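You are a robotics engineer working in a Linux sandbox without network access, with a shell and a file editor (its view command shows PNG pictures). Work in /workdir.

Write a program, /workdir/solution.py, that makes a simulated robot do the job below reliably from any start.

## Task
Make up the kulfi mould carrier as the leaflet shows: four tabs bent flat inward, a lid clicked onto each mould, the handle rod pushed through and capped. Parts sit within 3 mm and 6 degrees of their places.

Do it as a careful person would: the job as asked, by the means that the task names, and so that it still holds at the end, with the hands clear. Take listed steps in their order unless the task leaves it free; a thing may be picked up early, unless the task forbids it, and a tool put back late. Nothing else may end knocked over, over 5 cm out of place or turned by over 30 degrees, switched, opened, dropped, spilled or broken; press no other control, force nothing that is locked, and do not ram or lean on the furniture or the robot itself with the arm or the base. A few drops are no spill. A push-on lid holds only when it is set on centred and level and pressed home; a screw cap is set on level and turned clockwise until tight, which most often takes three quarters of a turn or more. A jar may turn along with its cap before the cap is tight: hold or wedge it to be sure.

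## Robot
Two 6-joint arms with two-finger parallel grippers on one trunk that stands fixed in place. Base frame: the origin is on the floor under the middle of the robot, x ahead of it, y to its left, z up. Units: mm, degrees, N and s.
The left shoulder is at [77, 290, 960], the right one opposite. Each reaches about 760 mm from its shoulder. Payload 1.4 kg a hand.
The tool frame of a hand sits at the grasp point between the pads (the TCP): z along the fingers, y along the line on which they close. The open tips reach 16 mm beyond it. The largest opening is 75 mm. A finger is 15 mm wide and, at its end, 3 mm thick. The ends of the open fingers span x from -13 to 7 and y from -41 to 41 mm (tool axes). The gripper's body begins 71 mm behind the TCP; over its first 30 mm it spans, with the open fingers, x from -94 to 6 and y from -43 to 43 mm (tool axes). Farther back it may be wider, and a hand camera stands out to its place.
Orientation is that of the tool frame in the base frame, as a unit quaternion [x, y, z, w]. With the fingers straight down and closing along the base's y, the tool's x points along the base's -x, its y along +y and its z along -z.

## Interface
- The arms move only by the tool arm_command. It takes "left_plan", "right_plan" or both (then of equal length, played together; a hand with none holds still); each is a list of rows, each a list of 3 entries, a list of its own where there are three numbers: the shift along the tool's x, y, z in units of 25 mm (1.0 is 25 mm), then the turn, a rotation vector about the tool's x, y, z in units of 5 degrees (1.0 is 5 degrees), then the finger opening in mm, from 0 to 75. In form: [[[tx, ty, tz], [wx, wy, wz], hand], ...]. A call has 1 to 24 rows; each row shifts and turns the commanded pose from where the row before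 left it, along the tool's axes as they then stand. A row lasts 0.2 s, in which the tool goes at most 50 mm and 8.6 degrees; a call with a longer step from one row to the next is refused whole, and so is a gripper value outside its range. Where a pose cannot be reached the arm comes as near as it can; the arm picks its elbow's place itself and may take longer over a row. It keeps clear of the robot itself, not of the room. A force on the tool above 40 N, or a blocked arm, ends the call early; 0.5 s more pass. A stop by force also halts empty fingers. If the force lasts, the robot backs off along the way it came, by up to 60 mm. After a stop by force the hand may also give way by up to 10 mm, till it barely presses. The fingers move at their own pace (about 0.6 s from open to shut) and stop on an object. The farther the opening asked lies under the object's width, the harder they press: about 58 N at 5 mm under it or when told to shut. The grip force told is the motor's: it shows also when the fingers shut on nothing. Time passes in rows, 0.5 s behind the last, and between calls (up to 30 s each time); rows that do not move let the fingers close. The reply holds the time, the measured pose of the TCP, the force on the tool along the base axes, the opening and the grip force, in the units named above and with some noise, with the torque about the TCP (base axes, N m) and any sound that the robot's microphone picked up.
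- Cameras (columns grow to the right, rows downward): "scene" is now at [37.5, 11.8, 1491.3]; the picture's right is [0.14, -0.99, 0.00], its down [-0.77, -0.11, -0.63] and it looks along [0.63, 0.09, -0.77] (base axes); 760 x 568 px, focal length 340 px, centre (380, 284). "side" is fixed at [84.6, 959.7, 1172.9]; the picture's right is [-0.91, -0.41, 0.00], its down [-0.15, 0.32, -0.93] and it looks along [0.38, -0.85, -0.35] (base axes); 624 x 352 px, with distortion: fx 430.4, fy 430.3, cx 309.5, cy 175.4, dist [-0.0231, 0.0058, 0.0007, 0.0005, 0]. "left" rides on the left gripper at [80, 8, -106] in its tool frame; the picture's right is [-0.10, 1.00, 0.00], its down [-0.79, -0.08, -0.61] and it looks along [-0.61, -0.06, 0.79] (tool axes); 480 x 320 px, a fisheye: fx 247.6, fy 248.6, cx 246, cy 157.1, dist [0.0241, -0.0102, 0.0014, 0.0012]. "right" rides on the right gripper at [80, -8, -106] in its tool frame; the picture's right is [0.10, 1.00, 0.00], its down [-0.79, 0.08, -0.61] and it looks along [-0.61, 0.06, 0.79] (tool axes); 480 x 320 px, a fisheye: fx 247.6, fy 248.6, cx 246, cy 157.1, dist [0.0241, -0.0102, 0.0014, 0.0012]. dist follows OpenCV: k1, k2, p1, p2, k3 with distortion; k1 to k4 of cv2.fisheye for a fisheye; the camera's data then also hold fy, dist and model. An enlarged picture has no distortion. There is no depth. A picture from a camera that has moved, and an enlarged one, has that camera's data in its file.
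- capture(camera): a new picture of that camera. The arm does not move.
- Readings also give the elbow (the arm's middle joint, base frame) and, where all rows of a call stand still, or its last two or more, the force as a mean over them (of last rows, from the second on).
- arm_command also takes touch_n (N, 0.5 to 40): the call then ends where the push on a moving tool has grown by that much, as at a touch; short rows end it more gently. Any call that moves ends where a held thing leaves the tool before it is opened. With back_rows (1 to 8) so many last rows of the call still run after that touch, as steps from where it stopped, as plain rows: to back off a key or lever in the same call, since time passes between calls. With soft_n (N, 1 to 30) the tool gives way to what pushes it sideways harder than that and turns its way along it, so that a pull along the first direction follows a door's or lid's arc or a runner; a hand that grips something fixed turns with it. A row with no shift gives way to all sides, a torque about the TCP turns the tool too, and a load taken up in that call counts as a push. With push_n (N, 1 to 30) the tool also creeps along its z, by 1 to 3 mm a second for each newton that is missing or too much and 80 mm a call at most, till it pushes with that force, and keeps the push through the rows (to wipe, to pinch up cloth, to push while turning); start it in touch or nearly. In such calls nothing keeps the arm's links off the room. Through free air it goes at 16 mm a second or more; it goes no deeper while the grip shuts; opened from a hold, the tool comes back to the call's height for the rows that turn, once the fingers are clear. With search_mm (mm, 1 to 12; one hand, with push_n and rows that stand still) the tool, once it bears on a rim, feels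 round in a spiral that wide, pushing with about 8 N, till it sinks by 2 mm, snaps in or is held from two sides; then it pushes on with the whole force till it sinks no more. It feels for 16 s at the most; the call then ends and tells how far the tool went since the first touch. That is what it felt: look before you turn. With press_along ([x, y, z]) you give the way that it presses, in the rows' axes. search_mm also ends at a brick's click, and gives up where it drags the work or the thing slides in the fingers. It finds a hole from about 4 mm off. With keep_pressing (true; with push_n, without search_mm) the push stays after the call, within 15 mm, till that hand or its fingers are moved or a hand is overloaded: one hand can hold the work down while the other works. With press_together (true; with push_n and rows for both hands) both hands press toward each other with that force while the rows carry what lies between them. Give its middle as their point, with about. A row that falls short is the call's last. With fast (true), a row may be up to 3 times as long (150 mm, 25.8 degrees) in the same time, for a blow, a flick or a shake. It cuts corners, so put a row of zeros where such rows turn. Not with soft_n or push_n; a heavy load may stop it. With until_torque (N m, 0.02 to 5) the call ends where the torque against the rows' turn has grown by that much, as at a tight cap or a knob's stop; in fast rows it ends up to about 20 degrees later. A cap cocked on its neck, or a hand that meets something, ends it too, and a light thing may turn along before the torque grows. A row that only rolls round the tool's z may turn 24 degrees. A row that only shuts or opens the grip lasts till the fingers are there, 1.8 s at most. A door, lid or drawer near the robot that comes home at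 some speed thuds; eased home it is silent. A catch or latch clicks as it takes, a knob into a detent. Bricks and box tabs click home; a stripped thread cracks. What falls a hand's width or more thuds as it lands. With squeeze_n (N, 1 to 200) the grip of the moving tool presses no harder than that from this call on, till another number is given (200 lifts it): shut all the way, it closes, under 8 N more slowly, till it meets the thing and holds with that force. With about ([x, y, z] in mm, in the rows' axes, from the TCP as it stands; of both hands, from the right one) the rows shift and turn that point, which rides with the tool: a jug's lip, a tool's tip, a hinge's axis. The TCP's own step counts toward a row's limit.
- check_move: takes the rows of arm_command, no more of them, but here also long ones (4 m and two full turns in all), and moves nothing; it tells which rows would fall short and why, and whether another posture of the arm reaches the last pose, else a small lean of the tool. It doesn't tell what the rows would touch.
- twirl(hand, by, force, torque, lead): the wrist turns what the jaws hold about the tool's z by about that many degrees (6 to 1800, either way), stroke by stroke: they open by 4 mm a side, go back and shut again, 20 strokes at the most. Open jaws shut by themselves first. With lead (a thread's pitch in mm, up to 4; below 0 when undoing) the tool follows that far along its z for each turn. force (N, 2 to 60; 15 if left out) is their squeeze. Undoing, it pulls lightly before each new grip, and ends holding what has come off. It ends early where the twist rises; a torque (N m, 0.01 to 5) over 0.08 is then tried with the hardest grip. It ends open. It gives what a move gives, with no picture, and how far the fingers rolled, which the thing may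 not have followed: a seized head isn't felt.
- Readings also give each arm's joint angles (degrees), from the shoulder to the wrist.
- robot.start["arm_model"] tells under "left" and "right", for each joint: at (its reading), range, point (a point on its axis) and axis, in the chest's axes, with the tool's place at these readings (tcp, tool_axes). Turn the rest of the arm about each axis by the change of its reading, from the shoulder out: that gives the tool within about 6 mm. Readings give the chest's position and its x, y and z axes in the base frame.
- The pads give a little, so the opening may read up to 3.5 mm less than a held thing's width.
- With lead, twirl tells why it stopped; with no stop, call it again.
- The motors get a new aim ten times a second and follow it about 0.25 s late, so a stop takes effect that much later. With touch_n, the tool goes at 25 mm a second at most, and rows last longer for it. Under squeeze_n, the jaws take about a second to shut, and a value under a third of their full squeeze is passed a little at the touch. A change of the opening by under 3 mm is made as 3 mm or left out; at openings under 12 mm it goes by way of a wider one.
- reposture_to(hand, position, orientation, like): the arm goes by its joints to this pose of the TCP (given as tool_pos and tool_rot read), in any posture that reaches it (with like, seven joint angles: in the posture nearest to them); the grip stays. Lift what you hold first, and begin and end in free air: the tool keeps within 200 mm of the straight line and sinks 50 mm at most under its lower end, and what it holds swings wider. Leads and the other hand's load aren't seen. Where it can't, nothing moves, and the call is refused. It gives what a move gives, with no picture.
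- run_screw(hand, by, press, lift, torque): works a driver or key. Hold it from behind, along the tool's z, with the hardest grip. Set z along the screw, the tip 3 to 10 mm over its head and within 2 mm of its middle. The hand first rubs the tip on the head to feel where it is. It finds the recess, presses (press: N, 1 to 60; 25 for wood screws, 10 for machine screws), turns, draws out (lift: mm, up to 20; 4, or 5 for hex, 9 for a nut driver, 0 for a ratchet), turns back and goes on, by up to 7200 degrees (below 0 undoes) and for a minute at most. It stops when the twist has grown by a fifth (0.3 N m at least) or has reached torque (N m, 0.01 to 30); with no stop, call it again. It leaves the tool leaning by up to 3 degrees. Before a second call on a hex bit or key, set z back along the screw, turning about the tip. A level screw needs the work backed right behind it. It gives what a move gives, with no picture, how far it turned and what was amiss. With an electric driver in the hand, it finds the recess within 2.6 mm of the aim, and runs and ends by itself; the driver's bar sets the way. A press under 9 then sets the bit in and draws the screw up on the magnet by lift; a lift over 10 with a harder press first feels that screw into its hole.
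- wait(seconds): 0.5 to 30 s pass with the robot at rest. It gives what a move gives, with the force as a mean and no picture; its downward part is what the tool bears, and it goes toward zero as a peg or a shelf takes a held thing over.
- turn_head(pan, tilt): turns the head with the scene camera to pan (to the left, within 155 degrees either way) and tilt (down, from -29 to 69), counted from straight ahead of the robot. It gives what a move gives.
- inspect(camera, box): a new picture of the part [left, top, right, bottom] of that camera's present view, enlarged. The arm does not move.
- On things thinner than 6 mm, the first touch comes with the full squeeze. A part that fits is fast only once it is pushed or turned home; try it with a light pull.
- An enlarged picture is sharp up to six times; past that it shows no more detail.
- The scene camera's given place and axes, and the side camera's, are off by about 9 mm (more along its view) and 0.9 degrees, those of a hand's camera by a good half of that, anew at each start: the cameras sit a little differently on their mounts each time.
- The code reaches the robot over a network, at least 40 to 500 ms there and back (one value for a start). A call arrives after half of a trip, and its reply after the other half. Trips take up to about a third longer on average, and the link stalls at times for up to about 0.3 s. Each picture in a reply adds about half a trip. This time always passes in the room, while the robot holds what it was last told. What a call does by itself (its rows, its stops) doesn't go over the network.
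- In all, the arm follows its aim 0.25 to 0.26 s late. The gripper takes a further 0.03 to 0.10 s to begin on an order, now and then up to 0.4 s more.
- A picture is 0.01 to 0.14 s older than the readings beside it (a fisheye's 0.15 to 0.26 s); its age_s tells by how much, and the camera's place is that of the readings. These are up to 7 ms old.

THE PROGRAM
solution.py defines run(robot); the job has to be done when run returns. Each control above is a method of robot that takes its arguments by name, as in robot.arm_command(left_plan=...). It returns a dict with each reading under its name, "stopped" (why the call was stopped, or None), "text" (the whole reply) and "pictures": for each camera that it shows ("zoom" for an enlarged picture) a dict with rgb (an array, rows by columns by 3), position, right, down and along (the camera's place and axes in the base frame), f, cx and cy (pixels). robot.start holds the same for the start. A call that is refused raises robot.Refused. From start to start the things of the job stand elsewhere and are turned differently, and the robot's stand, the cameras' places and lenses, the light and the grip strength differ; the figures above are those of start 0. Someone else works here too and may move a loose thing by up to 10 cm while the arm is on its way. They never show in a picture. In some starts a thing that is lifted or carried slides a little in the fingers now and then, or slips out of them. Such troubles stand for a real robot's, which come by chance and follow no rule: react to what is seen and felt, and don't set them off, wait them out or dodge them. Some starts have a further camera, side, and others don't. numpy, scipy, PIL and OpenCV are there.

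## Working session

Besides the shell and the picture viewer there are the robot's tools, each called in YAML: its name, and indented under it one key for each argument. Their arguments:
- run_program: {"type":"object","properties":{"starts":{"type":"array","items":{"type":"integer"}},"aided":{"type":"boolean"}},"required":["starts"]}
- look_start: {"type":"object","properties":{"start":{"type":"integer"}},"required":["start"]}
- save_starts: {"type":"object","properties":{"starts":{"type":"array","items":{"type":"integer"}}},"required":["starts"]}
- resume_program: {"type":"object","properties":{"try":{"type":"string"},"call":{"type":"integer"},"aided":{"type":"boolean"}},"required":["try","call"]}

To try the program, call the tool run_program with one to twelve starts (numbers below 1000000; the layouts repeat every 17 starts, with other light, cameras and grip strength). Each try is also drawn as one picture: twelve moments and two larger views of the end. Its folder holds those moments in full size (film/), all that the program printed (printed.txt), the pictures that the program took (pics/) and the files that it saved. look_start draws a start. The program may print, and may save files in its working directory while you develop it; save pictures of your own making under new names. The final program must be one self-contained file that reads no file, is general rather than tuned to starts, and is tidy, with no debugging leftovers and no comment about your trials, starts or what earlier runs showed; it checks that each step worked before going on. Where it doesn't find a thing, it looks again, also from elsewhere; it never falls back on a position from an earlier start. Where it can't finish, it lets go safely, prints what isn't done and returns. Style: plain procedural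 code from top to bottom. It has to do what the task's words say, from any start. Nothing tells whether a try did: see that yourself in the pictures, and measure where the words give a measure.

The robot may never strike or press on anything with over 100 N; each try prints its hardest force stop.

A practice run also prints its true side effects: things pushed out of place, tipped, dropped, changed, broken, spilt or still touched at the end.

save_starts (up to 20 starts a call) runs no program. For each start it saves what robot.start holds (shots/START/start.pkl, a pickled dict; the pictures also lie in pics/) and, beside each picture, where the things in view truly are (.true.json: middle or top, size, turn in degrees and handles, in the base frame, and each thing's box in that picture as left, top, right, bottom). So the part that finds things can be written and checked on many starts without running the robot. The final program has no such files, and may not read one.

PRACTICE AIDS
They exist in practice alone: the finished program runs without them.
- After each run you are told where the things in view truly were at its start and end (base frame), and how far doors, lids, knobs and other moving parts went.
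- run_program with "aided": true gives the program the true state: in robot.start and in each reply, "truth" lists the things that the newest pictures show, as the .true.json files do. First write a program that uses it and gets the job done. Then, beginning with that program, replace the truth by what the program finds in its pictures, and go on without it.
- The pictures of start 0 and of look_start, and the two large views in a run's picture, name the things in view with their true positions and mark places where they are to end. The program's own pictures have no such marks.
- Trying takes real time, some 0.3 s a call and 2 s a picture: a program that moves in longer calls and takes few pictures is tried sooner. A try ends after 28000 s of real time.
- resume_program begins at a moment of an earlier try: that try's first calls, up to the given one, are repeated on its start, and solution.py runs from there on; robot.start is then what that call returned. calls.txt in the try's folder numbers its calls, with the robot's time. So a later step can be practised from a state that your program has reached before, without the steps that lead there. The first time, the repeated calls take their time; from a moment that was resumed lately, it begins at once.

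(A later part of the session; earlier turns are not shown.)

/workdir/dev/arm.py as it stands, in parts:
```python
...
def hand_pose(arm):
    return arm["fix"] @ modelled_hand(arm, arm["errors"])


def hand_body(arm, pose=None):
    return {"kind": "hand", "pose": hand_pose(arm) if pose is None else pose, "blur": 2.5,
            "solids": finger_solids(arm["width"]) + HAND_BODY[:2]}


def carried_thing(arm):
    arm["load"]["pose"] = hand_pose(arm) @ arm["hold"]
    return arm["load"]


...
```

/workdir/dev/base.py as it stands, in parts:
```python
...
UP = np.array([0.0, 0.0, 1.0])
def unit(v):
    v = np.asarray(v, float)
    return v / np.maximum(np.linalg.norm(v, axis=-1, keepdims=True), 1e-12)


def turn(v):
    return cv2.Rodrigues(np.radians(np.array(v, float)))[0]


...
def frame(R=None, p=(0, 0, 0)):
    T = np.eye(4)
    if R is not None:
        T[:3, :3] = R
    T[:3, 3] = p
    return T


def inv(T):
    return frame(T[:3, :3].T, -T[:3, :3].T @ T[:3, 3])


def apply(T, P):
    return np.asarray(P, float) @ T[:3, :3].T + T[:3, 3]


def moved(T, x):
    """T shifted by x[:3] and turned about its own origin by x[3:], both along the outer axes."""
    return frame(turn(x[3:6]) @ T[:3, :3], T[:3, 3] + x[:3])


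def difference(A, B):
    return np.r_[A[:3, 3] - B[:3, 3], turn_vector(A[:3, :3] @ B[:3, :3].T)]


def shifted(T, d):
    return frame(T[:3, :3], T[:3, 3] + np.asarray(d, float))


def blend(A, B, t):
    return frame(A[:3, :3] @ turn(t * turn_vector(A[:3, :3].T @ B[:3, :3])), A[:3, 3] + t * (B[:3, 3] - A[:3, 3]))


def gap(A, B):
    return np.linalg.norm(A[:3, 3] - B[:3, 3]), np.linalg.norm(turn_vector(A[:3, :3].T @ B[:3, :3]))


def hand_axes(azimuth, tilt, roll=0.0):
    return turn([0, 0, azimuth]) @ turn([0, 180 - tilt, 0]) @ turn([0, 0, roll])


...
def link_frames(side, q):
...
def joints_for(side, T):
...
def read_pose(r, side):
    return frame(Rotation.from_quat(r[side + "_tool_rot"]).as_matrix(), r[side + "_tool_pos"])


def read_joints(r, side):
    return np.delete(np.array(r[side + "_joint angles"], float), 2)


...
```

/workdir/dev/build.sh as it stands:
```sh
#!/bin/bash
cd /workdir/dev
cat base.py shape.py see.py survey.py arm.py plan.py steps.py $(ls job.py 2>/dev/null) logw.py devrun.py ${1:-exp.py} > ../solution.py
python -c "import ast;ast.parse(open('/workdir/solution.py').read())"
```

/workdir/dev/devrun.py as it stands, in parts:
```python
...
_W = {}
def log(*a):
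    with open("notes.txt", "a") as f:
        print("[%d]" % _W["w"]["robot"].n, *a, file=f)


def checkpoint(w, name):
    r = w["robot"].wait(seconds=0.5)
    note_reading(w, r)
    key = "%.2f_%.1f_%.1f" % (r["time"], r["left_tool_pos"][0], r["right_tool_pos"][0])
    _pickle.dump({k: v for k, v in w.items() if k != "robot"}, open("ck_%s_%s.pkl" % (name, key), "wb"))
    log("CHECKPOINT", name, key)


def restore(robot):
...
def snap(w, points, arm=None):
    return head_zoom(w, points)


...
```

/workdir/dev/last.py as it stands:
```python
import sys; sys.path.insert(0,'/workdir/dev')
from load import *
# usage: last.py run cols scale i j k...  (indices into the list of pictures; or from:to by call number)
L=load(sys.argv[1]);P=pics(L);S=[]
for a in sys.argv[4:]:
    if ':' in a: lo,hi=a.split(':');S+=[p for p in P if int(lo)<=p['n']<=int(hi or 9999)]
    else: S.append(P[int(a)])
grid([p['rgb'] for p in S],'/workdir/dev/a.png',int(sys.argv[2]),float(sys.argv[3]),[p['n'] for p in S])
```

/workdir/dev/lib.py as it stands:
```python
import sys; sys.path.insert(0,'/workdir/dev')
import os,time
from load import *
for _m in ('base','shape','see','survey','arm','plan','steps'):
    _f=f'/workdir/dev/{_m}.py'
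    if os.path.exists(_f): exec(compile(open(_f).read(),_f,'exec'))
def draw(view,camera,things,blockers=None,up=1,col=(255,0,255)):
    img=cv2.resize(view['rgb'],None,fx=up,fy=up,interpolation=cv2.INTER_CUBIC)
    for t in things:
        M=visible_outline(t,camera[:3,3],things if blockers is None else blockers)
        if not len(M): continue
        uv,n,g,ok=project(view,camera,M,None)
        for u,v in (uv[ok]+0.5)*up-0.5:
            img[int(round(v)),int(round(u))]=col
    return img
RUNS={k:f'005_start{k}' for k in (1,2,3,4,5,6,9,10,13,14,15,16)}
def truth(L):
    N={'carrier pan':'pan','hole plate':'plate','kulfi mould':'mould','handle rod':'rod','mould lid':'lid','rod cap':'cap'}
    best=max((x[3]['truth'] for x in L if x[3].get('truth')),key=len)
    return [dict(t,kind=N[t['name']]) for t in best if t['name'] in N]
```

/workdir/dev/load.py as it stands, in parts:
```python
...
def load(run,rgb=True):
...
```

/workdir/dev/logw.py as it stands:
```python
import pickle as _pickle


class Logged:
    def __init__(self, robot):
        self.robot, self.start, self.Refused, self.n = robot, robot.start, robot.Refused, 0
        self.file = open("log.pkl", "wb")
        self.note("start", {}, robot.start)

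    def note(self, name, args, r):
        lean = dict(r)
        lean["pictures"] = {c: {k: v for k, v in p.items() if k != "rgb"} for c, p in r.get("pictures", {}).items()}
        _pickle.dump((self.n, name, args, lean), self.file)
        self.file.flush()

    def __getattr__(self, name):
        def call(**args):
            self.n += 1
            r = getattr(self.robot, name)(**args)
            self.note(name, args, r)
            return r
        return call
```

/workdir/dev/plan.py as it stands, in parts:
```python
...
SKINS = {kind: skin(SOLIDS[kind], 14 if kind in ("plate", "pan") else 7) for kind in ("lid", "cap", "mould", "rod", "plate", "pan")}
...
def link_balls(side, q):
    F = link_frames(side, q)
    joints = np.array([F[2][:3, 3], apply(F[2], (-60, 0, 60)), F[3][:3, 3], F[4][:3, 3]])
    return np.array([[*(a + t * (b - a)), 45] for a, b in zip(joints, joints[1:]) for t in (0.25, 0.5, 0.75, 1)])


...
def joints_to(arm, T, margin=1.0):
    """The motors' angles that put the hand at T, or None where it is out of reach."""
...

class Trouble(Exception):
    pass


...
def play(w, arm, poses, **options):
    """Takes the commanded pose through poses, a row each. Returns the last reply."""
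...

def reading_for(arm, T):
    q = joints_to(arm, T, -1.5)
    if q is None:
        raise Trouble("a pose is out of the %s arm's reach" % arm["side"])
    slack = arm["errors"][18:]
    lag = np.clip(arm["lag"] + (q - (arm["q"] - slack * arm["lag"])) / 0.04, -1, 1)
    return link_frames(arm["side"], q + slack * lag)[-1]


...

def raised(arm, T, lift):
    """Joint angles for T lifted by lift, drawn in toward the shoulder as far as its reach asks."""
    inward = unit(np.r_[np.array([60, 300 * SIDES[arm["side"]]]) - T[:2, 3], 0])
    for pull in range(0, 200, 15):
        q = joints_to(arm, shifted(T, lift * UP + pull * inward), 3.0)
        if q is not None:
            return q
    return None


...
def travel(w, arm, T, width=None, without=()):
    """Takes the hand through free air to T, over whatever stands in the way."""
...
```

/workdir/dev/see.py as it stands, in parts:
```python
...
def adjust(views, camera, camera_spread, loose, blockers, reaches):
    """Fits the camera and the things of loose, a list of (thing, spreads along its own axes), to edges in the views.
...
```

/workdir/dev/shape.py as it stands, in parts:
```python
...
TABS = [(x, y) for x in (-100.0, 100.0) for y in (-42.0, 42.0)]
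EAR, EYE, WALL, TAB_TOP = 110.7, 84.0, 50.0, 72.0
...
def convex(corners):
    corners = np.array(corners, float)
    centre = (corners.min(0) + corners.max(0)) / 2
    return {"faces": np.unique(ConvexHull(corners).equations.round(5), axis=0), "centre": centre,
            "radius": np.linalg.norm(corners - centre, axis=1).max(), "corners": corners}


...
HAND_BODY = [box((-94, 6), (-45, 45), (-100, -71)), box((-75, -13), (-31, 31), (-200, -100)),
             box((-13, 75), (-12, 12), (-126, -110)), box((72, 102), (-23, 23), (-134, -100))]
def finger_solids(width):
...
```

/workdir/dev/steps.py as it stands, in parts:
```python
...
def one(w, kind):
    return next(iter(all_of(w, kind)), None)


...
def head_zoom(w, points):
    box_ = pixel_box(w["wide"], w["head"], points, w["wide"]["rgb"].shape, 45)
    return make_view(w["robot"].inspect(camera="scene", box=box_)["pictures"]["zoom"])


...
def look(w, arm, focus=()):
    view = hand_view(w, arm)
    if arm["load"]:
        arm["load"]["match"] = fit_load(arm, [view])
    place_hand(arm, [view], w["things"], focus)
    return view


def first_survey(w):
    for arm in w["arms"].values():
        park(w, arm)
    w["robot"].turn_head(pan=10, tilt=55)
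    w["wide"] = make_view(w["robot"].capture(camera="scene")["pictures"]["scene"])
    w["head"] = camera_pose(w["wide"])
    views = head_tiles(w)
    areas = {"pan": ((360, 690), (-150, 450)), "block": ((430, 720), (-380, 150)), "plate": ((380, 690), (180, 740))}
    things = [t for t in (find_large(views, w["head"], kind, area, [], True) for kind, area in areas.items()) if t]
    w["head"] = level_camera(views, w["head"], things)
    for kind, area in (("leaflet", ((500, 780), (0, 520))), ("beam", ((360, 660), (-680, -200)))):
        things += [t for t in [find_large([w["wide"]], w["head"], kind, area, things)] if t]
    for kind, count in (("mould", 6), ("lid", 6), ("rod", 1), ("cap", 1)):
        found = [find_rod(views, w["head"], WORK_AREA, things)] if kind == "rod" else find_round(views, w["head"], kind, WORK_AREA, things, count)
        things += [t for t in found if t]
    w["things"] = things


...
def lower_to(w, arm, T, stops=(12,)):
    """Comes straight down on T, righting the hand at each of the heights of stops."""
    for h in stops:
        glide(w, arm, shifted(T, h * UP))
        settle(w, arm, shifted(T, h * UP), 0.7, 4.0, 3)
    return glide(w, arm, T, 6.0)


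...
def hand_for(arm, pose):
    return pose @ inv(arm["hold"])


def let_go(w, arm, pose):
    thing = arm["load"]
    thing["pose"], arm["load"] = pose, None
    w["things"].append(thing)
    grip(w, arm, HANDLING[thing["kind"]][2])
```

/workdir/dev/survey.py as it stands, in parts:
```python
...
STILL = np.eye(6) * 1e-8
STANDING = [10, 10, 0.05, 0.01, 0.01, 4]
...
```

run_program:
  starts: [0]

```text
start 0: the program ran to its end; ended at 71 s after 46 calls; force stops 0; side effects: none; picture: runs/009_start0/film.png
truly, at the start (base frame, mm): carrier pan middle [515.0, 152.0, 786.0], turned -85.0 degrees; hole plate middle [533.0, 449.0, 824.0], turned -80.0 degrees; kulfi mould middle [665.0, -43.0, 803.0], turned -152.0 degrees; kulfi mould middle [682.0, -267.0, 803.0], turned 155.0 degrees; kulfi mould middle [685.0, -152.0, 803.0], turned 31.0 degrees; kulfi mould middle [479.0, -215.0, 803.0], turned 88.0 degrees; kulfi mould middle [565.0, -282.0, 803.0], turned 5.0 degrees; kulfi mould middle [438.0, -303.0, 803.0], turned 137.0 degrees; handle rod middle [407.0, 461.0, 780.0], turned -173.0 degrees; mould lid middle [392.0, 136.0, 766.0], turned -150.0 degrees; mould lid middle [381.0, 23.0, 766.0], turned 64.0 degrees; mould lid middle [417.0, -220.0, 766.0], turned -94.0 degrees; mould lid middle [467.0, -2.0, 766.0], turned -176.0 degrees; mould lid middle [482.0, -116.0, 766.0], turned -93.0 degrees; mould lid middle [408.0, -129.0, 766.0], turned -166.0 degrees; rod cap middle [611.0, 218.0, 768.0], turned 0.0 degrees
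truly, at the end (base frame, mm): carrier pan middle [523.0, 144.0, 786.0], turned -86.0 degrees; hole plate middle [533.0, 449.0, 824.0], turned -80.0 degrees; kulfi mould middle [665.0, -43.0, 803.0], turned -152.0 degrees; kulfi mould middle [682.0, -267.0, 803.0], turned 155.0 degrees; kulfi mould middle [685.0, -152.0, 803.0], turned 31.0 degrees; kulfi mould middle [479.0, -215.0, 803.0], turned 88.0 degrees; kulfi mould middle [565.0, -282.0, 803.0], turned 5.0 degrees; kulfi mould middle [438.0, -303.0, 803.0], turned 137.0 degrees; handle rod middle [407.0, 461.0, 780.0], turned -173.0 degrees; mould lid middle [392.0, 136.0, 766.0], turned -150.0 degrees; mould lid middle [381.0, 23.0, 766.0], turned 64.0 degrees; mould lid middle [417.0, -220.0, 766.0], turned -94.0 degrees; mould lid middle [467.0, -2.0, 766.0], turned -176.0 degrees; mould lid middle [482.0, -116.0, 766.0], turned -93.0 degrees; mould lid middle [408.0, -129.0, 766.0], turned -166.0 degrees; rod cap middle [611.0, 218.0, 768.0], turned 0.0 degrees
```

```bash
cd /workdir/dev; cat >> lib.py <<'EOF'
def bestq(r,s):
    from scipy.optimize import least_squares
    P=read_pose(r,s);q0=read_joints(r,s)
    def f(q):
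        d=difference(link_frames(s,q)[-1],P)
        return np.r_[d[:3]/0.06,d[3:]/0.06,(q-q0)/0.05]
    return least_squares(f,q0).x
def jac(s,q):
    T=link_frames(s,q)[-1]
    return np.array([difference(link_frames(s,q+0.01*e)[-1],T)/0.01 for e in np.eye(6)]).T
EOF
cat > t18.py <<'EOF'
from lib import *
L=load('009_start0',False)
aim=read_pose(L[0][3],'left');X=[];Y=[]
for k,(n,name,args,r) in enumerate(L[1:]):
    if name=='arm_command':
        for t,w,g in args['left_plan']: aim=aim@frame(turn(np.array(w)*5),np.array(t)*25)
    if name=='wait' or 'push_n' in args:
        c=joints_for('left',aim);q=bestq(r,'left');J=jac('left',q)
        F=np.array(r.get('left_mean force',r['left_force']));M=np.array(r['left_ft_torque'])
        tau=-(J[:3].T@F/1000*180/np.pi+J[3:].T@M)
        print(n,np.round(read_pose(r,'left')[:3,3],1),'c-q',' '.join('%5.2f'%v for v in c-q),'| tau',' '.join('%5.2f'%v for v in tau),'|F',F.round(1),M)
        if n<39: X.append(c-q);Y.append(tau)
X=np.array(X);Y=np.array(Y)
for j in range(6):
    a=np.polyfit(np.radians(X[:,j]),Y[:,j],1);print(j,a,np.std(Y[:,j]-np.polyval(a,np.radians(X[:,j]))))
EOF
python t18.py; grep -v "right_\|chest\|elbow\|head" ../runs/009_start0/notes.txt
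```

```text
2 [430.5 270.  902.7] c-q -0.17  0.06  0.54 -0.58 -0.48 -0.31 | tau -0.09  0.23  0.10 -0.04  0.02 -0.04 |F [-0.3 -0.3  0.7] [0.02 0.   0.03]
4 [430.4 270.8 792.1] c-q -0.04  0.29  0.13 -0.33 -0.41 -0.09 | tau -0.00  0.33  0.18  0.01 -0.01 -0.03 |F [-0.1 -0.1  1. ] [0.   0.01 0.03]
6 [431.1 271.1 780.4] c-q  0.02  0.16  0.46 -0.67 -0.38 -0.02 | tau -0.01  0.29  0.20  0.02 -0.01 -0.01 |F [ 0.  -0.1  0.9] [0.01 0.03 0.02]
8 [436.1 271.3 775.2] c-q  0.08  1.20  0.52 -0.43 -0.49  0.04 | tau  0.13  1.87  0.79  0.04 -0.06  0.01 |F [-1.5  0.5  5.7] [-0.1  -0.11 -0.02]
10 [436.3 271.4 774.5] c-q  0.07  3.06  0.94 -2.69 -0.59 -0.05 | tau  0.03  4.30  1.02 -0.60 -0.11 -0.06 |F [-5.9  0.5 14.9] [-0.13 -0.05  0.  ]
12 [436.4 271.4 773.8] c-q  0.04  5.00  1.29 -5.01 -0.68 -0.12 | tau  0.07  6.59  1.18 -1.19 -0.23 -0.05 |F [-10.3   1.1  23.5] [-0.17 -0.11 -0.04]
14 [434.6 271.5 770.3] c-q -0.04  6.57  1.47 -7.31 -0.88 -0.32 | tau -0.01  9.06  2.25 -1.25 -0.28 -0.01 |F [-11.6   1.1  31.6] [-0.2  -0.02 -0.08]
16 [435.5 272.4 770. ] c-q -0.04  6.78  1.01 -8.35 -0.92 -0.46 | tau -0.09  8.77  1.29 -1.85 -0.27 -0.10 |F [-14.3   0.9  31.5] [-0.2  -0.25 -0.04]
18 [435.1 271.9 771.7] c-q -0.06  6.48  1.90 -6.01 -1.41 -0.28 | tau -0.13  9.09  2.88 -0.74 -0.36  0.01 |F [-9.8  0.5 31. ] [-0.09  0.09 -0.03]
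20 [434.8 273.8 770.2] c-q -0.46  6.61  1.43 -7.06 -0.03 -1.13 | tau -0.78  8.77  1.79 -1.49  0.04 -0.23 |F [-12.8  -1.3  31.4] [-0.06  0.    0.06]
22 [434.6 270.1 770.1] c-q  0.45  6.58  1.25 -7.12 -1.93  0.16 | tau  0.30  8.72  1.68 -1.53 -0.56  0.05 |F [-12.7   2.   31.2] [-0.16 -0.06 -0.08]
24 [435.2 271.6 770.7] c-q  0.13  6.64  1.32 -6.97 -0.69 -0.68 | tau -0.27  8.71  1.83 -1.45 -0.36 -0.13 |F [-12.3   0.1  30.8] [-0.32 -0.02  0.03]
26 [435.3 273.  770.5] c-q  0.04  6.55  1.69 -7.52 -1.22 -0.55 | tau -0.14  9.02  2.22 -1.32 -0.09 -0.11 |F [-11.6   0.5  31.7] [0.02 0.08 0.  ]
28 [437.2 271.  773. ] c-q  0.15  6.64  1.50 -6.63 -0.40 -0.54 | tau  0.17  8.81  2.24 -1.49 -0.28 -0.03 |F [-10.7   1.4  29.9] [-0.19 -0.09 -0.06]
30 [433.7 272.3 769.5] c-q -0.12  6.79  1.60 -8.11 -1.36 -0.57 | tau -0.25  9.50  2.22 -1.11 -0.38  0.01 |F [-13.    0.4  34.2] [-0.09  0.16 -0.05]
32 [434.7 272.4 770.1] c-q -0.26  6.50  1.41 -7.18 -1.53  0.34 | tau -0.55  8.78  1.95 -1.47 -0.33  0.00 |F [-12.   -0.5  31.3] [ 0.01  0.08 -0.04]
34 [435.3 272.4 770.2] c-q -0.34  6.38  1.73 -7.43 -2.00 -0.90 | tau -0.54  8.96  2.14 -1.34 -0.27 -0.10 |F [-11.8  -0.6  31.5] [0.01 0.04 0.01]
36 [435.2 272.4 770.3] c-q -0.26  6.47  1.55 -7.29 -1.59  0.13 | tau -0.22  9.14  2.51 -1.18 -0.32  0.01 |F [-10.8   0.4  31.7] [-0.12  0.12 -0.07]
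38 [427.8 271.  806.8] c-q -0.20 -0.24 -0.54  0.48 -0.67  0.06 | tau  0.07 -0.20 -0.03  0.09 -0.06  0.03 |F [ 0.4  0.2 -0.9] [ 0.04 -0.05  0.  ]
40 [430.2 271.1 786.1] c-q  0.06  0.21 -0.04 -0.06 -0.22  0.11 | tau -0.14  0.10 -0.08 -0.11  0.01  0.05 |F [-0.5 -0.2  0.6] [ 0.05  0.02 -0.05]
41 [430.1 270.1 774.4] c-q -0.12 -1.60 -0.68  2.40 -0.30 -0.02 | tau -0.15  3.50  1.03 -0.46 -0.10  0.07 |F [-4.   0.2 12.2] [ 0.    0.05 -0.09]
42 [430.1 270.6 774.4] c-q -0.01 -1.60 -0.69  2.40 -0.23 -0.03 | tau -0.18  4.49  0.90 -0.89 -0.08 -0.02 |F [-6.5  0.2 16.4] [-0.06  0.06 -0.05]
43 [430.4 271.2 774. ] c-q  0.01 -1.73 -0.60  2.41 -0.42 -0.01 | tau -0.20  6.85  1.42 -1.28 -0.16 -0.05 |F [-9.8  0.3 24.8] [-0.09  0.04 -0.04]
44 [430.4 271.2 774. ] c-q  0.01 -1.73 -0.60  2.41 -0.42 -0.01 | tau -0.20  7.22  1.42 -1.39 -0.17 -0.07 |F [-10.6   0.4  26.2] [-0.1   0.02 -0.03]
46 [428.7 271.3 777.7] c-q  0.03 -6.64 -3.32  9.55 -0.25 -0.06 | tau -0.07 -0.20 -0.04  0.06  0.04 -0.06 |F [ 0.2 -0.4 -0.8] [ 0.01 -0.03  0.06]
0 [59.98 -0.07] 0.15608381445918743
1 [76.79  0.11] 0.21932373395485288
2 [76.01  0.02] 0.31661953229205114
3 [11.23  0.05] 0.1953853557519471
4 [12.57 -0.  ] 0.10892785810882856
5 [ 8.04 -0.  ] 0.040664079952023084
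[41] time: 61.4
left_tool_pos: [430.1, 270.1, 774.4]
left_tool_rot: [0.255, 0.951, 0.018, 0.174]
left_force: [-8.7, 0.4, 17.0]
left_mean force: [-3.99, 0.16, 12.23]
left_ft_torque: [0.0, 0.05, -0.09]
left_width: 0.0
left_finger_force: 43.5
left_joint angles: [6.9, 28.7, 0.0, 119.6, 11.5, 89.2, -23.0]
left joints allow a turn about the tool's z of: [90.0, -150.0]
[42] time: 63.1
left_tool_pos: [430.1, 270.6, 774.4]
left_tool_rot: [0.254, 0.951, 0.018, 0.174]
left_force: [-5.8, -0.8, 15.9]
left_mean force: [-6.54, 0.18, 16.38]
left_ft_torque: [-0.06, 0.06, -0.05]
left_width: 0.0
left_finger_force: 43.1
left_joint angles: [6.8, 28.7, 0.0, 119.6, 11.5, 89.1, -23.0]
[43] time: 65.8
left_tool_pos: [430.4, 271.2, 774.0]
left_tool_rot: [0.254, 0.951, 0.019, 0.173]
left_force: [-10.5, 0.1, 27.0]
left_mean force: [-9.83, 0.33, 24.77]
left_ft_torque: [-0.09, 0.04, -0.04]
left_width: 0.0
left_finger_force: 43.8
left_joint angles: [6.8, 28.9, 0.0, 119.6, 11.5, 89.3, -23.0]
left joints allow a turn about the tool's z of: [90.0, -150.0]
[44] time: 67.5
left_tool_pos: [430.4, 271.2, 774.0]
left_tool_rot: [0.254, 0.951, 0.019, 0.173]
left_force: [-9.9, 1.3, 26.0]
left_mean force: [-10.64, 0.36, 26.19]
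left_ft_torque: [-0.1, 0.02, -0.03]
left_width: 0.0
left_finger_force: 43.4
left_joint angles: [6.8, 28.9, 0.0, 119.6, 11.5, 89.3, -23.0]
```

```bash
cd /workdir/dev
python - <<'EOF'
s=open('plan.py').read()
a=s.index('def reading_for'); b=s.index('def raised')
s=s[:a]+'''def motors_for(arm, T):
    q = joints_to(arm, T, -1.5)
    if q is None:
        raise Trouble("a pose is out of the %s arm's reach" % arm["side"])
    return q + arm["errors"][18:] * np.clip(arm["lag"] + (q - arm["q"] + arm["errors"][18:] * arm["lag"]) / 0.1, -1, 1)


def eased(count):
    t = np.arange(1, count + 1) / count
    return 0.4 * t + 0.6 * t * t * (3 - 2 * t)


def glide(w, arm, T, step=10.0, **options):
    """Moves the hand through free air in a straight line to T."""
    end = moved(arm["aim"], difference(link_frames(arm["side"], motors_for(arm, T))[-1], arm["read"]))
    far, wide = gap(arm["aim"], end)
    count = int(max(far / step, wide / (0.25 * step))) + 1
    reply = play(w, arm, [blend(arm["aim"], end, t) for t in eased(count)] + [end], **options)
    note_hang(arm)
    return reply


def note_hang(arm):
    q = joints_for(arm["side"], arm["aim"])
    arm["hang"] = np.zeros(6) if q is None else q - arm["q"]


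def settle(w, arm, T, within=0.5, height=1.5, tries=8):
    """Takes up what the soft joints leave between the hand and T."""
    for _ in range(tries):
        miss = difference(T, hand_pose(arm))
        if np.hypot(*miss[:2]) < within and abs(miss[2]) < height and np.linalg.norm(miss[3:]) < max(0.5, within / 2):
            break
        glide(w, arm, blend(hand_pose(arm), T, 0.8))


def wound_up(arm, T, force=(0, 0, 0), point=None):
    """The command that holds the hand at T while it pushes with force at point."""
    q = joints_to(arm, T, -1.5)
    if q is None:
        raise Trouble("a pose is out of the %s arm's reach" % arm["side"])
    here = link_frames(arm["side"], q)[-1]
    spot = apply(inv(T), T[:3, 3] if point is None else point)
    slopes = np.array([apply(link_frames(arm["side"], q + 0.01 * e)[-1], spot) - apply(here, spot) for e in np.eye(6)]) / np.radians(0.01)
    return link_frames(arm["side"], q + arm["hang"] + np.degrees(slopes @ np.asarray(force, float) / 1000 / STIFFNESS))[-1]


def bear(w, arm, aims, step=5.0):
    """Takes the command through aims, wherever the hand itself is held up."""
    poses = [arm["aim"]]
    for end in aims:
        far, wide = gap(poses[-1], end)
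        count = int(max(far / step, wide / (0.4 * step))) + 1
        poses += [blend(poses[-1], end, (k + 1) / count) for k in range(count)]
    return play(w, arm, poses[1:] + poses[-1:])


def relax(w, arm):
    """Takes the push off, and leaves the hand where it is."""
    bear(w, arm, [wound_up(arm, hand_pose(arm))], 12.0)


def grip(w, arm, width, **options):
    arm["grip"] = width
    return play(w, arm, [arm["aim"]] * 2, **options)


'''+s[b:]
s=s.replace('''class Trouble(Exception)''','''STIFFNESS = np.array([80.0, 80, 80, 10, 10, 10])


class Trouble(Exception)''')
open('plan.py','w').write(s)
EOF
cat > exp.py <<'EOF'


def run(robot):
    w = restore(Logged(robot))
    L, R = w["arms"]["left"], w["arms"]["right"]
    pan, plate = one(w, "pan"), L["load"]
    seat = lambda: pan["pose"] @ frame(None, (0, 0, WALL + 1))
    T = hand_for(L, seat())
    away = -unit(np.r_[T[:2, 0], 0])
    travel(w, L, shifted(T, 60 * UP + 35 * away))
    look(w, L, [(pan, STANDING)])
    T = hand_for(L, seat())
    glide(w, L, shifted(T, 34 * UP))
    glide(w, L, shifted(T, 27 * UP))
    settle(w, L, shifted(T, 26 * UP), 0.5, 2)
    log("at", difference(hand_pose(L), T), L["hang"])
    along = pan["pose"][:3, 0]
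    top = shifted(T, 22 * UP)
    bear(w, L, [wound_up(L, top, -5 * UP)], 3)
    log("down", difference(hand_pose(L), T), L["force"])
    for k in (4, -4, 8, -8, 12, -12):
        if difference(hand_pose(L), T)[2] < 17:
            break
        bear(w, L, [wound_up(L, shifted(top, k * along), -6 * UP)], 2)
        log("sweep", k, difference(hand_pose(L), T), L["force"])
    snap(w, apply(pan["pose"], SKINS["pan"][:, :3]))
    if difference(hand_pose(L), T)[2] > 17:
        relax(w, L)
        return
    bear(w, L, [wound_up(L, T, -4 * UP)], 4)
    log("home", difference(hand_pose(L), T), L["force"], w["heard"])
    relax(w, L)
    let_go(w, L, seat())
    glide(w, L, shifted(T, 55 * UP))
    look(w, L, [(plate, [2, 2, 5, 2, 2, 1]), (pan, STANDING)])
    snap(w, apply(pan["pose"], SKINS["pan"][:, :3]))
    checkpoint(w, "seated")
EOF
./build.sh
```

```text
(no output)
```

resume_program:
  try: "007_start0"
  call: 37

```text
start 0: the program ran to its end; ended at 119 s after 14 calls; force stops 0; side effects: kulfi plate is still touched; picture: runs/010_start0/film.png
truly, at the start (base frame, mm): carrier pan middle [515.0, 152.0, 786.0], turned -85.0 degrees; hole plate middle [533.0, 449.0, 824.0], turned -80.0 degrees; kulfi mould middle [665.0, -43.0, 803.0], turned -152.0 degrees; kulfi mould middle [682.0, -267.0, 803.0], turned 155.0 degrees; kulfi mould middle [685.0, -152.0, 803.0], turned 31.0 degrees; kulfi mould middle [479.0, -215.0, 803.0], turned 88.0 degrees; kulfi mould middle [565.0, -282.0, 803.0], turned 5.0 degrees; kulfi mould middle [438.0, -303.0, 803.0], turned 137.0 degrees; handle rod middle [407.0, 461.0, 780.0], turned -173.0 degrees; mould lid middle [392.0, 136.0, 766.0], turned -150.0 degrees; mould lid middle [381.0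, 23.0, 766.0], turned 64.0 degrees; mould lid middle [417.0, -220.0, 766.0], turned -94.0 degrees; mould lid middle [467.0, -2.0, 766.0], turned -176.0 degrees; mould lid middle [482.0, -116.0, 766.0], turned -93.0 degrees; mould lid middle [408.0, -129.0, 766.0], turned -166.0 degrees; rod cap middle [611.0, 218.0, 768.0], turned 0.0 degrees
truly, at the end (base frame, mm): carrier pan middle [516.0, 151.0, 786.0], turned -86.0 degrees; hole plate middle [516.0, 147.0, 880.0], turned -83.0 degrees; kulfi mould middle [665.0, -43.0, 803.0], turned -152.0 degrees; kulfi mould middle [682.0, -267.0, 803.0], turned 155.0 degrees; kulfi mould middle [685.0, -152.0, 803.0], turned 31.0 degrees; kulfi mould middle [479.0, -215.0, 803.0], turned 88.0 degrees; kulfi mould middle [565.0, -282.0, 803.0], turned 5.0 degrees; kulfi mould middle [438.0, -303.0, 803.0], turned 137.0 degrees; handle rod middle [407.0, 461.0, 780.0], turned -173.0 degrees; mould lid middle [392.0, 136.0, 766.0], turned -150.0 degrees; mould lid middle [381.0, 23.0, 766.0], turned 64.0 degrees; mould lid middle [417.0, -220.0, 766.0], turned -94.0 degrees; mould lid middle [467.0, -2.0, 766.0], turned -176.0 degrees; mould lid middle [482.0, -116.0, 766.0], turned -93.0 degrees; mould lid middle [408.0, -129.0, 766.0], turned -166.0 degrees; rod cap middle [611.0, 218.0, 768.0], turned 0.0 degrees
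```

```bash
cd /workdir/dev; cat ../runs/010_start0/notes.txt; python last.py 010_start0 2 1 0:; ls ../runs/010_start0/pics | head -30
```

```text
[2] load plate 0.97 [-0.1  -0.1  -1.97 -0.64 -0.04 -0.1 ]
[2] look l 0.93/54 [-0.67 -0.39 -0.56  0.01  0.07 -0.14] | pan 0.87/15 [-1.34  1.8   0.    0.    0.    1.25]
[5] at [ 0.09  0.26 27.54  0.09 -0.15  0.04] [ 0.33 -0.3  -0.27 -0.26 -0.54  0.55]
[6] down [-2.82 -0.92 21.74 -0.09  0.76  0.17] [-0.4 -0.3  4.7]
[7] sweep 4 [-3.2  -0.73 20.98 -0.4   0.54  0.06] [-1.2 -0.7  4.6]
[8] sweep -4 [-2.76 -2.27 21.25  0.36  0.61  0.46] [-2.3  0.6  4.2]
[9] sweep 8 [-2.53  1.61 20.84 -0.92  0.51 -0.02] [ 0.1 -0.9  4.8]
[10] sweep -8 [-2.44 -5.06 21.29  0.2   0.51  0.4 ] [-6.2  3.4  2.1]
[11] sweep 12 [-1.77  3.88 20.63 -1.33  0.26 -0.13] [ 1.9 -1.9  5.5]
[12] sweep -12 [-1.84 -7.67 20.9   0.24  0.27  0.76] [-1.8  2.   4.1]
051_left.json
051_left.png
066_zoom.json
066_zoom.png
```

View /workdir/dev/a.png

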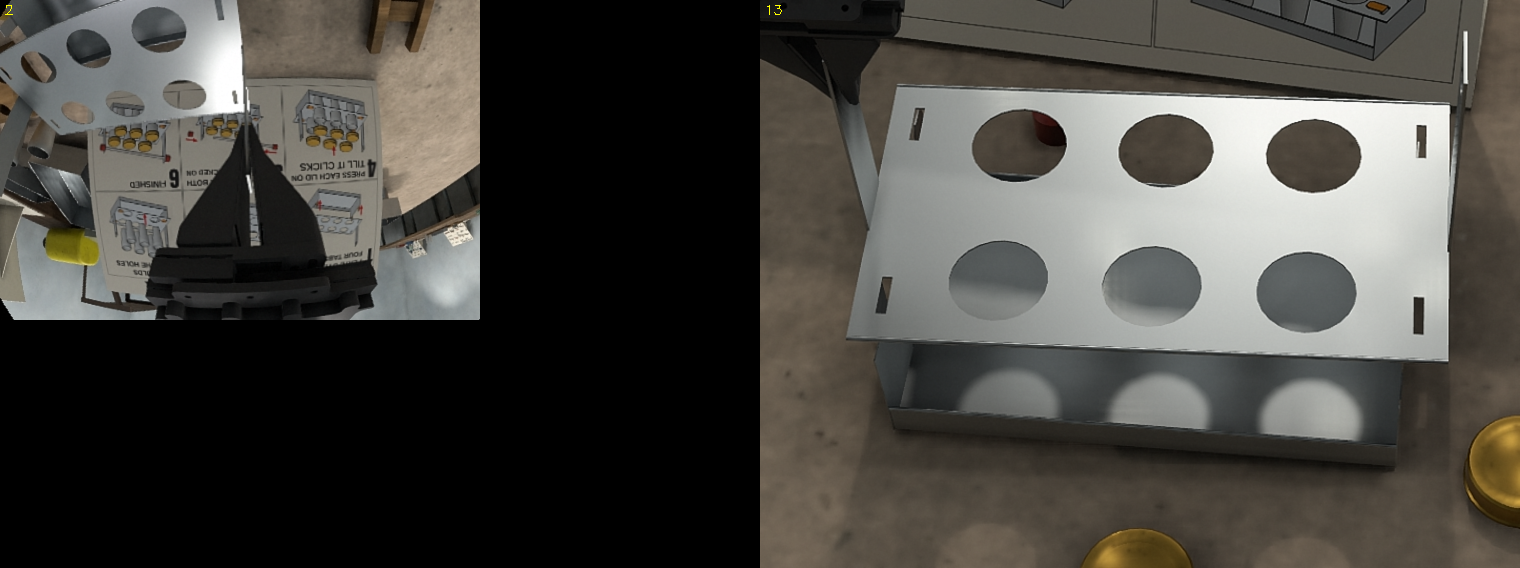

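```bash
cd /workdir/dev; python - <<'EOF'
s=open('steps.py').read()
s=s.replace('''def first_survey(w):''','''def arm_body(arm):
    balls = link_balls(arm["side"], arm["q"])
    cube = np.array([(x, y, z) for x in (-1, 1) for y in (-1, 1) for z in (-1, 1)]) * 36.0
    links = [convex(np.vstack([a[:3] + cube, b[:3] + cube])) for a, b in ((balls[0], balls[3]), (balls[3], balls[7]), (balls[7], balls[11]))]
    return [{"kind": "arm", "pose": np.eye(4), "solids": links, "blur": 4.0},
            dict(hand_body(arm), solids=finger_solids(arm["width"]) + HAND_BODY)]


def head_look(w, focus, points=None, reaches=(6, 4, 3, 2, 1.5, 1, 1)):
    """Fits the things of focus, (thing, spreads), to an enlarged picture from the head."""
    loads = [carried_thing(arm) for arm in w["arms"].values() if arm["load"]]
    if points is None:
        points = np.vstack([apply(t["pose"], SKINS[t["kind"]][:, :3]) for t, _ in focus])
    view = head_zoom(w, np.vstack([np.array(points) + d for d in (-9, 9)]))
    blockers = w["things"] + loads + [part for arm in w["arms"].values() for part in arm_body(arm)]
    adjust([view], w["head"], STILL, focus, blockers, reaches)
    return view


def first_survey(w):''')
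open('steps.py','w').write(s)
s=open('devrun.py').read()
s+='''

_head_look = head_look


def head_look(w, focus, *a, **k):
    for arm in w["arms"].values():
        if arm["load"]:
            carried_thing(arm)
    before = [f["pose"] for f, _ in focus]
    out = _head_look(w, focus, *a, **k)
    log("head", *["| %s %.2f/%d %s" % (f["kind"], f["match"], f["seen"], difference(f["pose"], b)) for (f, _), b in zip(focus, before)])
    with open("heads.pkl", "ab") as f:
        _pickle.dump((_W["w"]["robot"].n, w["head"], [dict(t) for t in w["things"]], [dict(t) for t, _ in focus]), f)
    return out
'''
open('devrun.py','w').write(s)
EOF
cat > exp.py <<'EOF'


def run(robot):
    w = restore(Logged(robot))
    L, R = w["arms"]["left"], w["arms"]["right"]
    pan, plate = one(w, "pan"), L["load"]
    seat = lambda: pan["pose"] @ frame(None, (0, 0, WALL + 1))
    head_look(w, [(pan, STANDING)])
    T = hand_for(L, seat())
    travel(w, L, shifted(T, 42 * UP))
    glide(w, L, shifted(T, 30 * UP))
    for attempt in range(3):
        head_look(w, [(plate, [4, 4, 2, 2, 2, 3]), (pan, [0.5, 0.5, 0.05, 0.01, 0.01, 0.3])])
        L["hold"] = inv(hand_pose(L)) @ plate["pose"]
        T = hand_for(L, seat())
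        settle(w, L, shifted(T, 25.5 * UP), 0.5, 2)
        log("at", difference(hand_pose(L), T), L["hang"])
        along = pan["pose"][:3, 0]
        top = shifted(T, 17 * UP)
        bear(w, L, [wound_up(L, top)], 3)
        log("down", difference(hand_pose(L), T), L["force"])
        for k in (0, 4, -4, 8, -8):
            if difference(hand_pose(L), T)[2] < 16:
                break
            bear(w, L, [wound_up(L, shifted(top, k * along), -3 * UP)], 2)
            log("sweep", k, difference(hand_pose(L), T), L["force"])
        if difference(hand_pose(L), T)[2] < 16:
            break
        bear(w, L, [wound_up(L, shifted(T, 33 * UP))], 6)
    else:
        return
    bear(w, L, [wound_up(L, T), wound_up(L, T, -4 * UP)], 4)
    log("home", difference(hand_pose(L), T), L["force"], w["heard"])
    relax(w, L)
    let_go(w, L, seat())
    glide(w, L, shifted(T, 55 * UP))
    head_look(w, [(plate, [2, 2, 5, 2, 2, 1]), (pan, STANDING)])
    log(difference(plate["pose"], seat()))
    checkpoint(w, "seated")
EOF
./build.sh
```

```text
(no output)
```

resume_program:
  try: "007_start0"
  call: 37

```text
start 0: the program ran to its end; ended at 117 s after 17 calls; force stops 0; side effects: none; picture: runs/011_start0/film.png
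truly, at the start (base frame, mm): carrier pan middle [515.0, 152.0, 786.0], turned -85.0 degrees; hole plate middle [533.0, 449.0, 824.0], turned -80.0 degrees; kulfi mould middle [665.0, -43.0, 803.0], turned -152.0 degrees; kulfi mould middle [682.0, -267.0, 803.0], turned 155.0 degrees; kulfi mould middle [685.0, -152.0, 803.0], turned 31.0 degrees; kulfi mould middle [479.0, -215.0, 803.0], turned 88.0 degrees; kulfi mould middle [565.0, -282.0, 803.0], turned 5.0 degrees; kulfi mould middle [438.0, -303.0, 803.0], turned 137.0 degrees; handle rod middle [407.0, 461.0, 780.0], turned -173.0 degrees; mould lid middle [392.0, 136.0, 766.0], turned -150.0 degrees; mould lid middle [381.0, 23.0, 766.0], turned 64.0 degrees; mould lid middle [417.0, -220.0, 766.0], turned -94.0 degrees; mould lid middle [467.0, -2.0, 766.0], turned -176.0 degrees; mould lid middle [482.0, -116.0, 766.0], turned -93.0 degrees; mould lid middle [408.0, -129.0, 766.0], turned -166.0 degrees; rod cap middle [611.0, 218.0, 768.0], turned 0.0 degrees
truly, at the end (base frame, mm): carrier pan middle [515.0, 152.0, 786.0], turned -85.0 degrees; hole plate middle [514.0, 152.0, 858.0], turned -86.0 degrees; kulfi mould middle [665.0, -43.0, 803.0], turned -152.0 degrees; kulfi mould middle [682.0, -267.0, 803.0], turned 155.0 degrees; kulfi mould middle [685.0, -152.0, 803.0], turned 31.0 degrees; kulfi mould middle [479.0, -215.0, 803.0], turned 88.0 degrees; kulfi mould middle [565.0, -282.0, 803.0], turned 5.0 degrees; kulfi mould middle [438.0, -303.0, 803.0], turned 137.0 degrees; handle rod middle [407.0, 461.0, 780.0], turned -173.0 degrees; mould lid middle [392.0, 136.0, 766.0], turned -150.0 degrees; mould lid middle [381.0, 23.0, 766.0], turned 64.0 degrees; mould lid middle [417.0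, -220.0, 766.0], turned -94.0 degrees; mould lid middle [467.0, -2.0, 766.0], turned -176.0 degrees; mould lid middle [482.0, -116.0, 766.0], turned -93.0 degrees; mould lid middle [408.0, -129.0, 766.0], turned -166.0 degrees; rod cap middle [611.0, 218.0, 768.0], turned 0.0 degrees
```

```bash
cd /workdir/dev; cat ../runs/011_start0/notes.txt; python last.py 011_start0 2 0.8 0:; tail -3 ../runs/011_start0/calls.txt
```

```text
[1] head | pan 0.99/163 [ 0.1  -0.07 -0.   -0.    0.    0.1 ]
[4] head | plate 1.00/262 [ 0.39 -0.19 -1.44  0.13 -0.02 -0.12] | pan 0.95/55 [ 0.51  0.46  0.   -0.    0.    0.06]
[9] at [-0.14  0.04 26.54 -0.04 -0.1   0.28] [ 0.07 -0.48 -0.09 -0.68 -0.61 -0.11]
[10] down [ 1.98 -0.35 20.09 -0.11 -0.66 -0.05] [0.5 0.8 0.5]
[11] sweep 0 [-1.17 -0.57 11.86 -0.15  0.5  -0.13] [-0.7  0.2  0.2]
[12] home [-0.96  0.18 -1.93  0.04  0.24  0.03] [-1.2 -0.4  2. ] 
[16] head | plate 0.99/268 [-0.79 -0.06 -1.64 -0.12 -0.16 -0.35] | pan 0.73/112 [-0.86  0.19 -0.01 -0.   -0.   -0.01]
[16] [ 0.07 -0.26 -1.63 -0.11 -0.16 -0.34]
[17] CHECKPOINT seated 116.50_509.9_197.2
52 114.8 s arm_command
53 115.0 s inspect
54 116.5 s wait
```

View /workdir/dev/a.png

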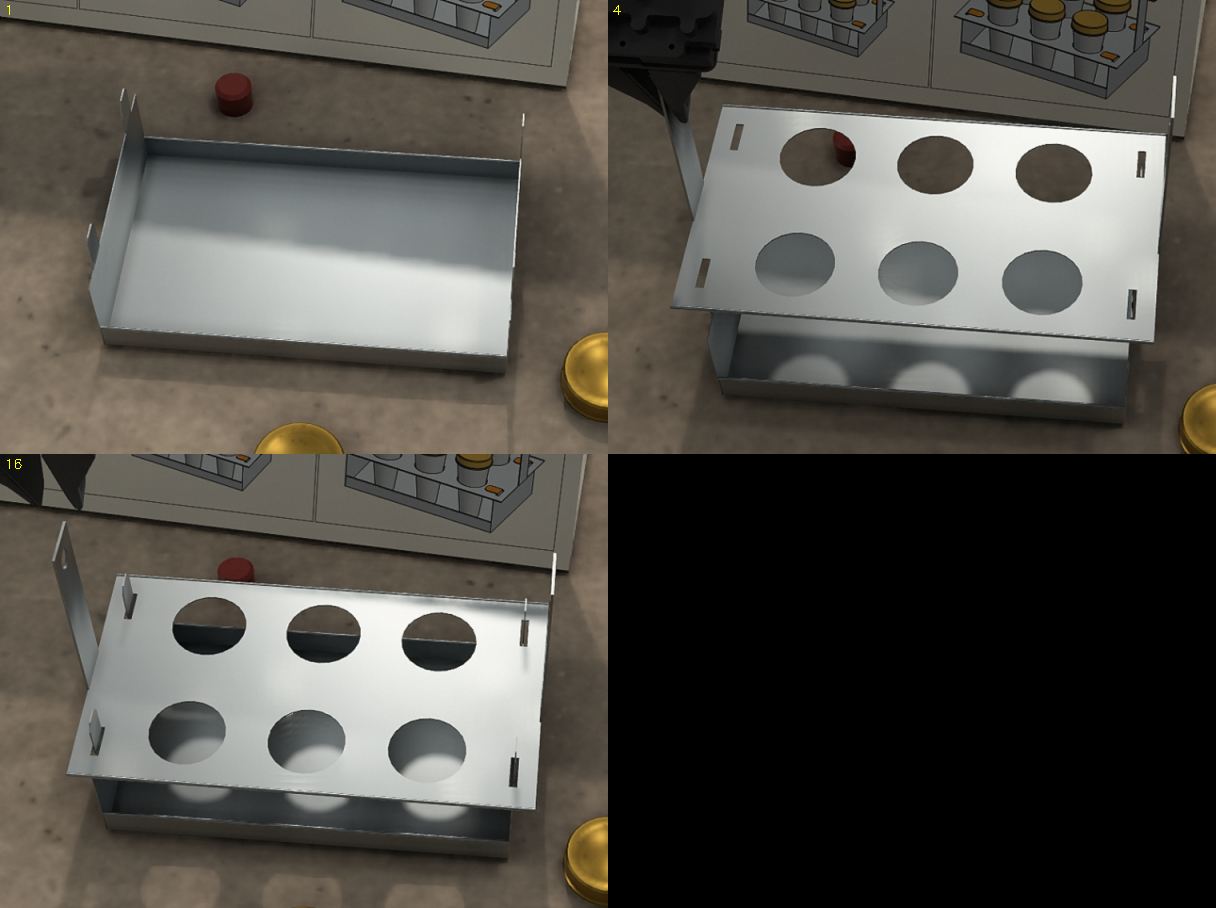

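```bash
cd /workdir/dev
cat > exp.py <<'EOF'


def run(robot):
    w = restore(Logged(robot))
    L, R = w["arms"]["left"], w["arms"]["right"]
    pan, plate = one(w, "pan"), one(w, "plate")
    tabs = sorted(TABS, key=lambda t: -apply(pan["pose"], (*t, 0))[:2] @ [1, 1])
    x, y = tabs[0]
    H = apply(pan["pose"], (x, y, WALL + 1))
    inw = -np.sign(x) * pan["pose"][:3, 0]
    az = np.degrees(np.arctan2(inw[1], inw[0])) + 90
    Rm = hand_axes(az, 15)
    tip = lambda p: frame(Rm, p - Rm @ [0, 0, 16])
    T = tip(H + 12 * UP - 9 * inw + 2 * unit(H - [0, H[1], H[2]]))
    travel(w, L, shifted(T, 60 * UP))
    look(w, L)
    grip(w, L, 0)
    lower_to(w, L, T, (20,))
    settle(w, L, T)
    pts = apply(plate["pose"], SKINS["plate"][:, :3])
    head_look(w, [(plate, STANDING)])
    bear(w, L, [wound_up(L, shifted(T, 7 * inw))])
    for f in (2, 4, 6, 8, 10):
        here = shifted(T, ((hand_pose(L) - T)[:3, 3] @ inw) * inw)
        bear(w, L, [wound_up(L, here, f * inw, apply(here, (0, 0, 12)))], 4)
        log(f, difference(hand_pose(L), T), L["force"], w["heard"])
        if (hand_pose(L) - T)[:3, 3] @ inw > 14:
            break
    head_look(w, [(plate, STANDING)])
    relax(w, L)
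    glide(w, L, shifted(T, 60 * UP))
    head_look(w, [(plate, STANDING)])
EOF
./build.sh
```

```text
(no output)
```

resume_program:
  try: "011_start0"
  call: 54

```text
start 0: the program ran to its end; ended at 137 s after 17 calls; force stops 0; side effects: none; picture: runs/012_start0/film.png
truly, at the start (base frame, mm): carrier pan middle [515.0, 152.0, 786.0], turned -85.0 degrees; hole plate middle [533.0, 449.0, 824.0], turned -80.0 degrees; kulfi mould middle [665.0, -43.0, 803.0], turned -152.0 degrees; kulfi mould middle [682.0, -267.0, 803.0], turned 155.0 degrees; kulfi mould middle [685.0, -152.0, 803.0], turned 31.0 degrees; kulfi mould middle [479.0, -215.0, 803.0], turned 88.0 degrees; kulfi mould middle [565.0, -282.0, 803.0], turned 5.0 degrees; kulfi mould middle [438.0, -303.0, 803.0], turned 137.0 degrees; handle rod middle [407.0, 461.0, 780.0], turned -173.0 degrees; mould lid middle [392.0, 136.0, 766.0], turned -150.0 degrees; mould lid middle [381.0, 23.0, 766.0], turned 64.0 degrees; mould lid middle [417.0, -220.0, 766.0], turned -94.0 degrees; mould lid middle [467.0, -2.0, 766.0], turned -176.0 degrees; mould lid middle [482.0, -116.0, 766.0], turned -93.0 degrees; mould lid middle [408.0, -129.0, 766.0], turned -166.0 degrees; rod cap middle [611.0, 218.0, 768.0], turned 0.0 degrees
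truly, at the end (base frame, mm): carrier pan middle [515.0, 133.0, 786.0], turned -88.0 degrees; hole plate middle [514.0, 133.0, 858.0], turned -89.0 degrees; kulfi mould middle [665.0, -43.0, 803.0], turned -152.0 degrees; kulfi mould middle [682.0, -267.0, 803.0], turned 155.0 degrees; kulfi mould middle [685.0, -152.0, 803.0], turned 31.0 degrees; kulfi mould middle [479.0, -215.0, 803.0], turned 88.0 degrees; kulfi mould middle [565.0, -282.0, 803.0], turned 5.0 degrees; kulfi mould middle [438.0, -303.0, 803.0], turned 137.0 degrees; handle rod middle [407.0, 461.0, 780.0], turned -173.0 degrees; mould lid middle [392.0, 136.0, 766.0], turned -150.0 degrees; mould lid middle [381.0, 23.0, 766.0], turned 64.0 degrees; mould lid middle [417.0, -220.0, 766.0], turned -94.0 degrees; mould lid middle [467.0, -2.0, 766.0], turned -176.0 degrees; mould lid middle [482.0, -116.0, 766.0], turned -93.0 degrees; mould lid middle [408.0, -129.0, 766.0], turned -166.0 degrees; rod cap middle [611.0, 218.0, 768.0], turned 0.0 degrees
```

```bash
cd /workdir/dev; cat ../runs/012_start0/notes.txt; python last.py 012_start0 2 0.8 0:
```

```text
[2] look l 0.90/334 [-0.01 -0.65 -2.04 -0.06  0.02 -0.04]
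[10] head | plate 0.98/236 [ 0.01 -0.01  0.   -0.   -0.    0.  ]
[12] 2 [ 1.61 -9.27  0.91 -0.75 -0.45 -0.62] [-4.9  0.8 -0.6] 
[13] 4 [  6.07 -26.53   3.4   -3.13  -1.32  -1.25] [2.5 0.8 1.7] 
[14] head | plate 0.28/225 [-0.71  2.62 -0.01  0.01 -0.   -2.28]
[17] head | plate 0.27/255 [ 0.81  1.29  0.    0.   -0.   -0.69]
```

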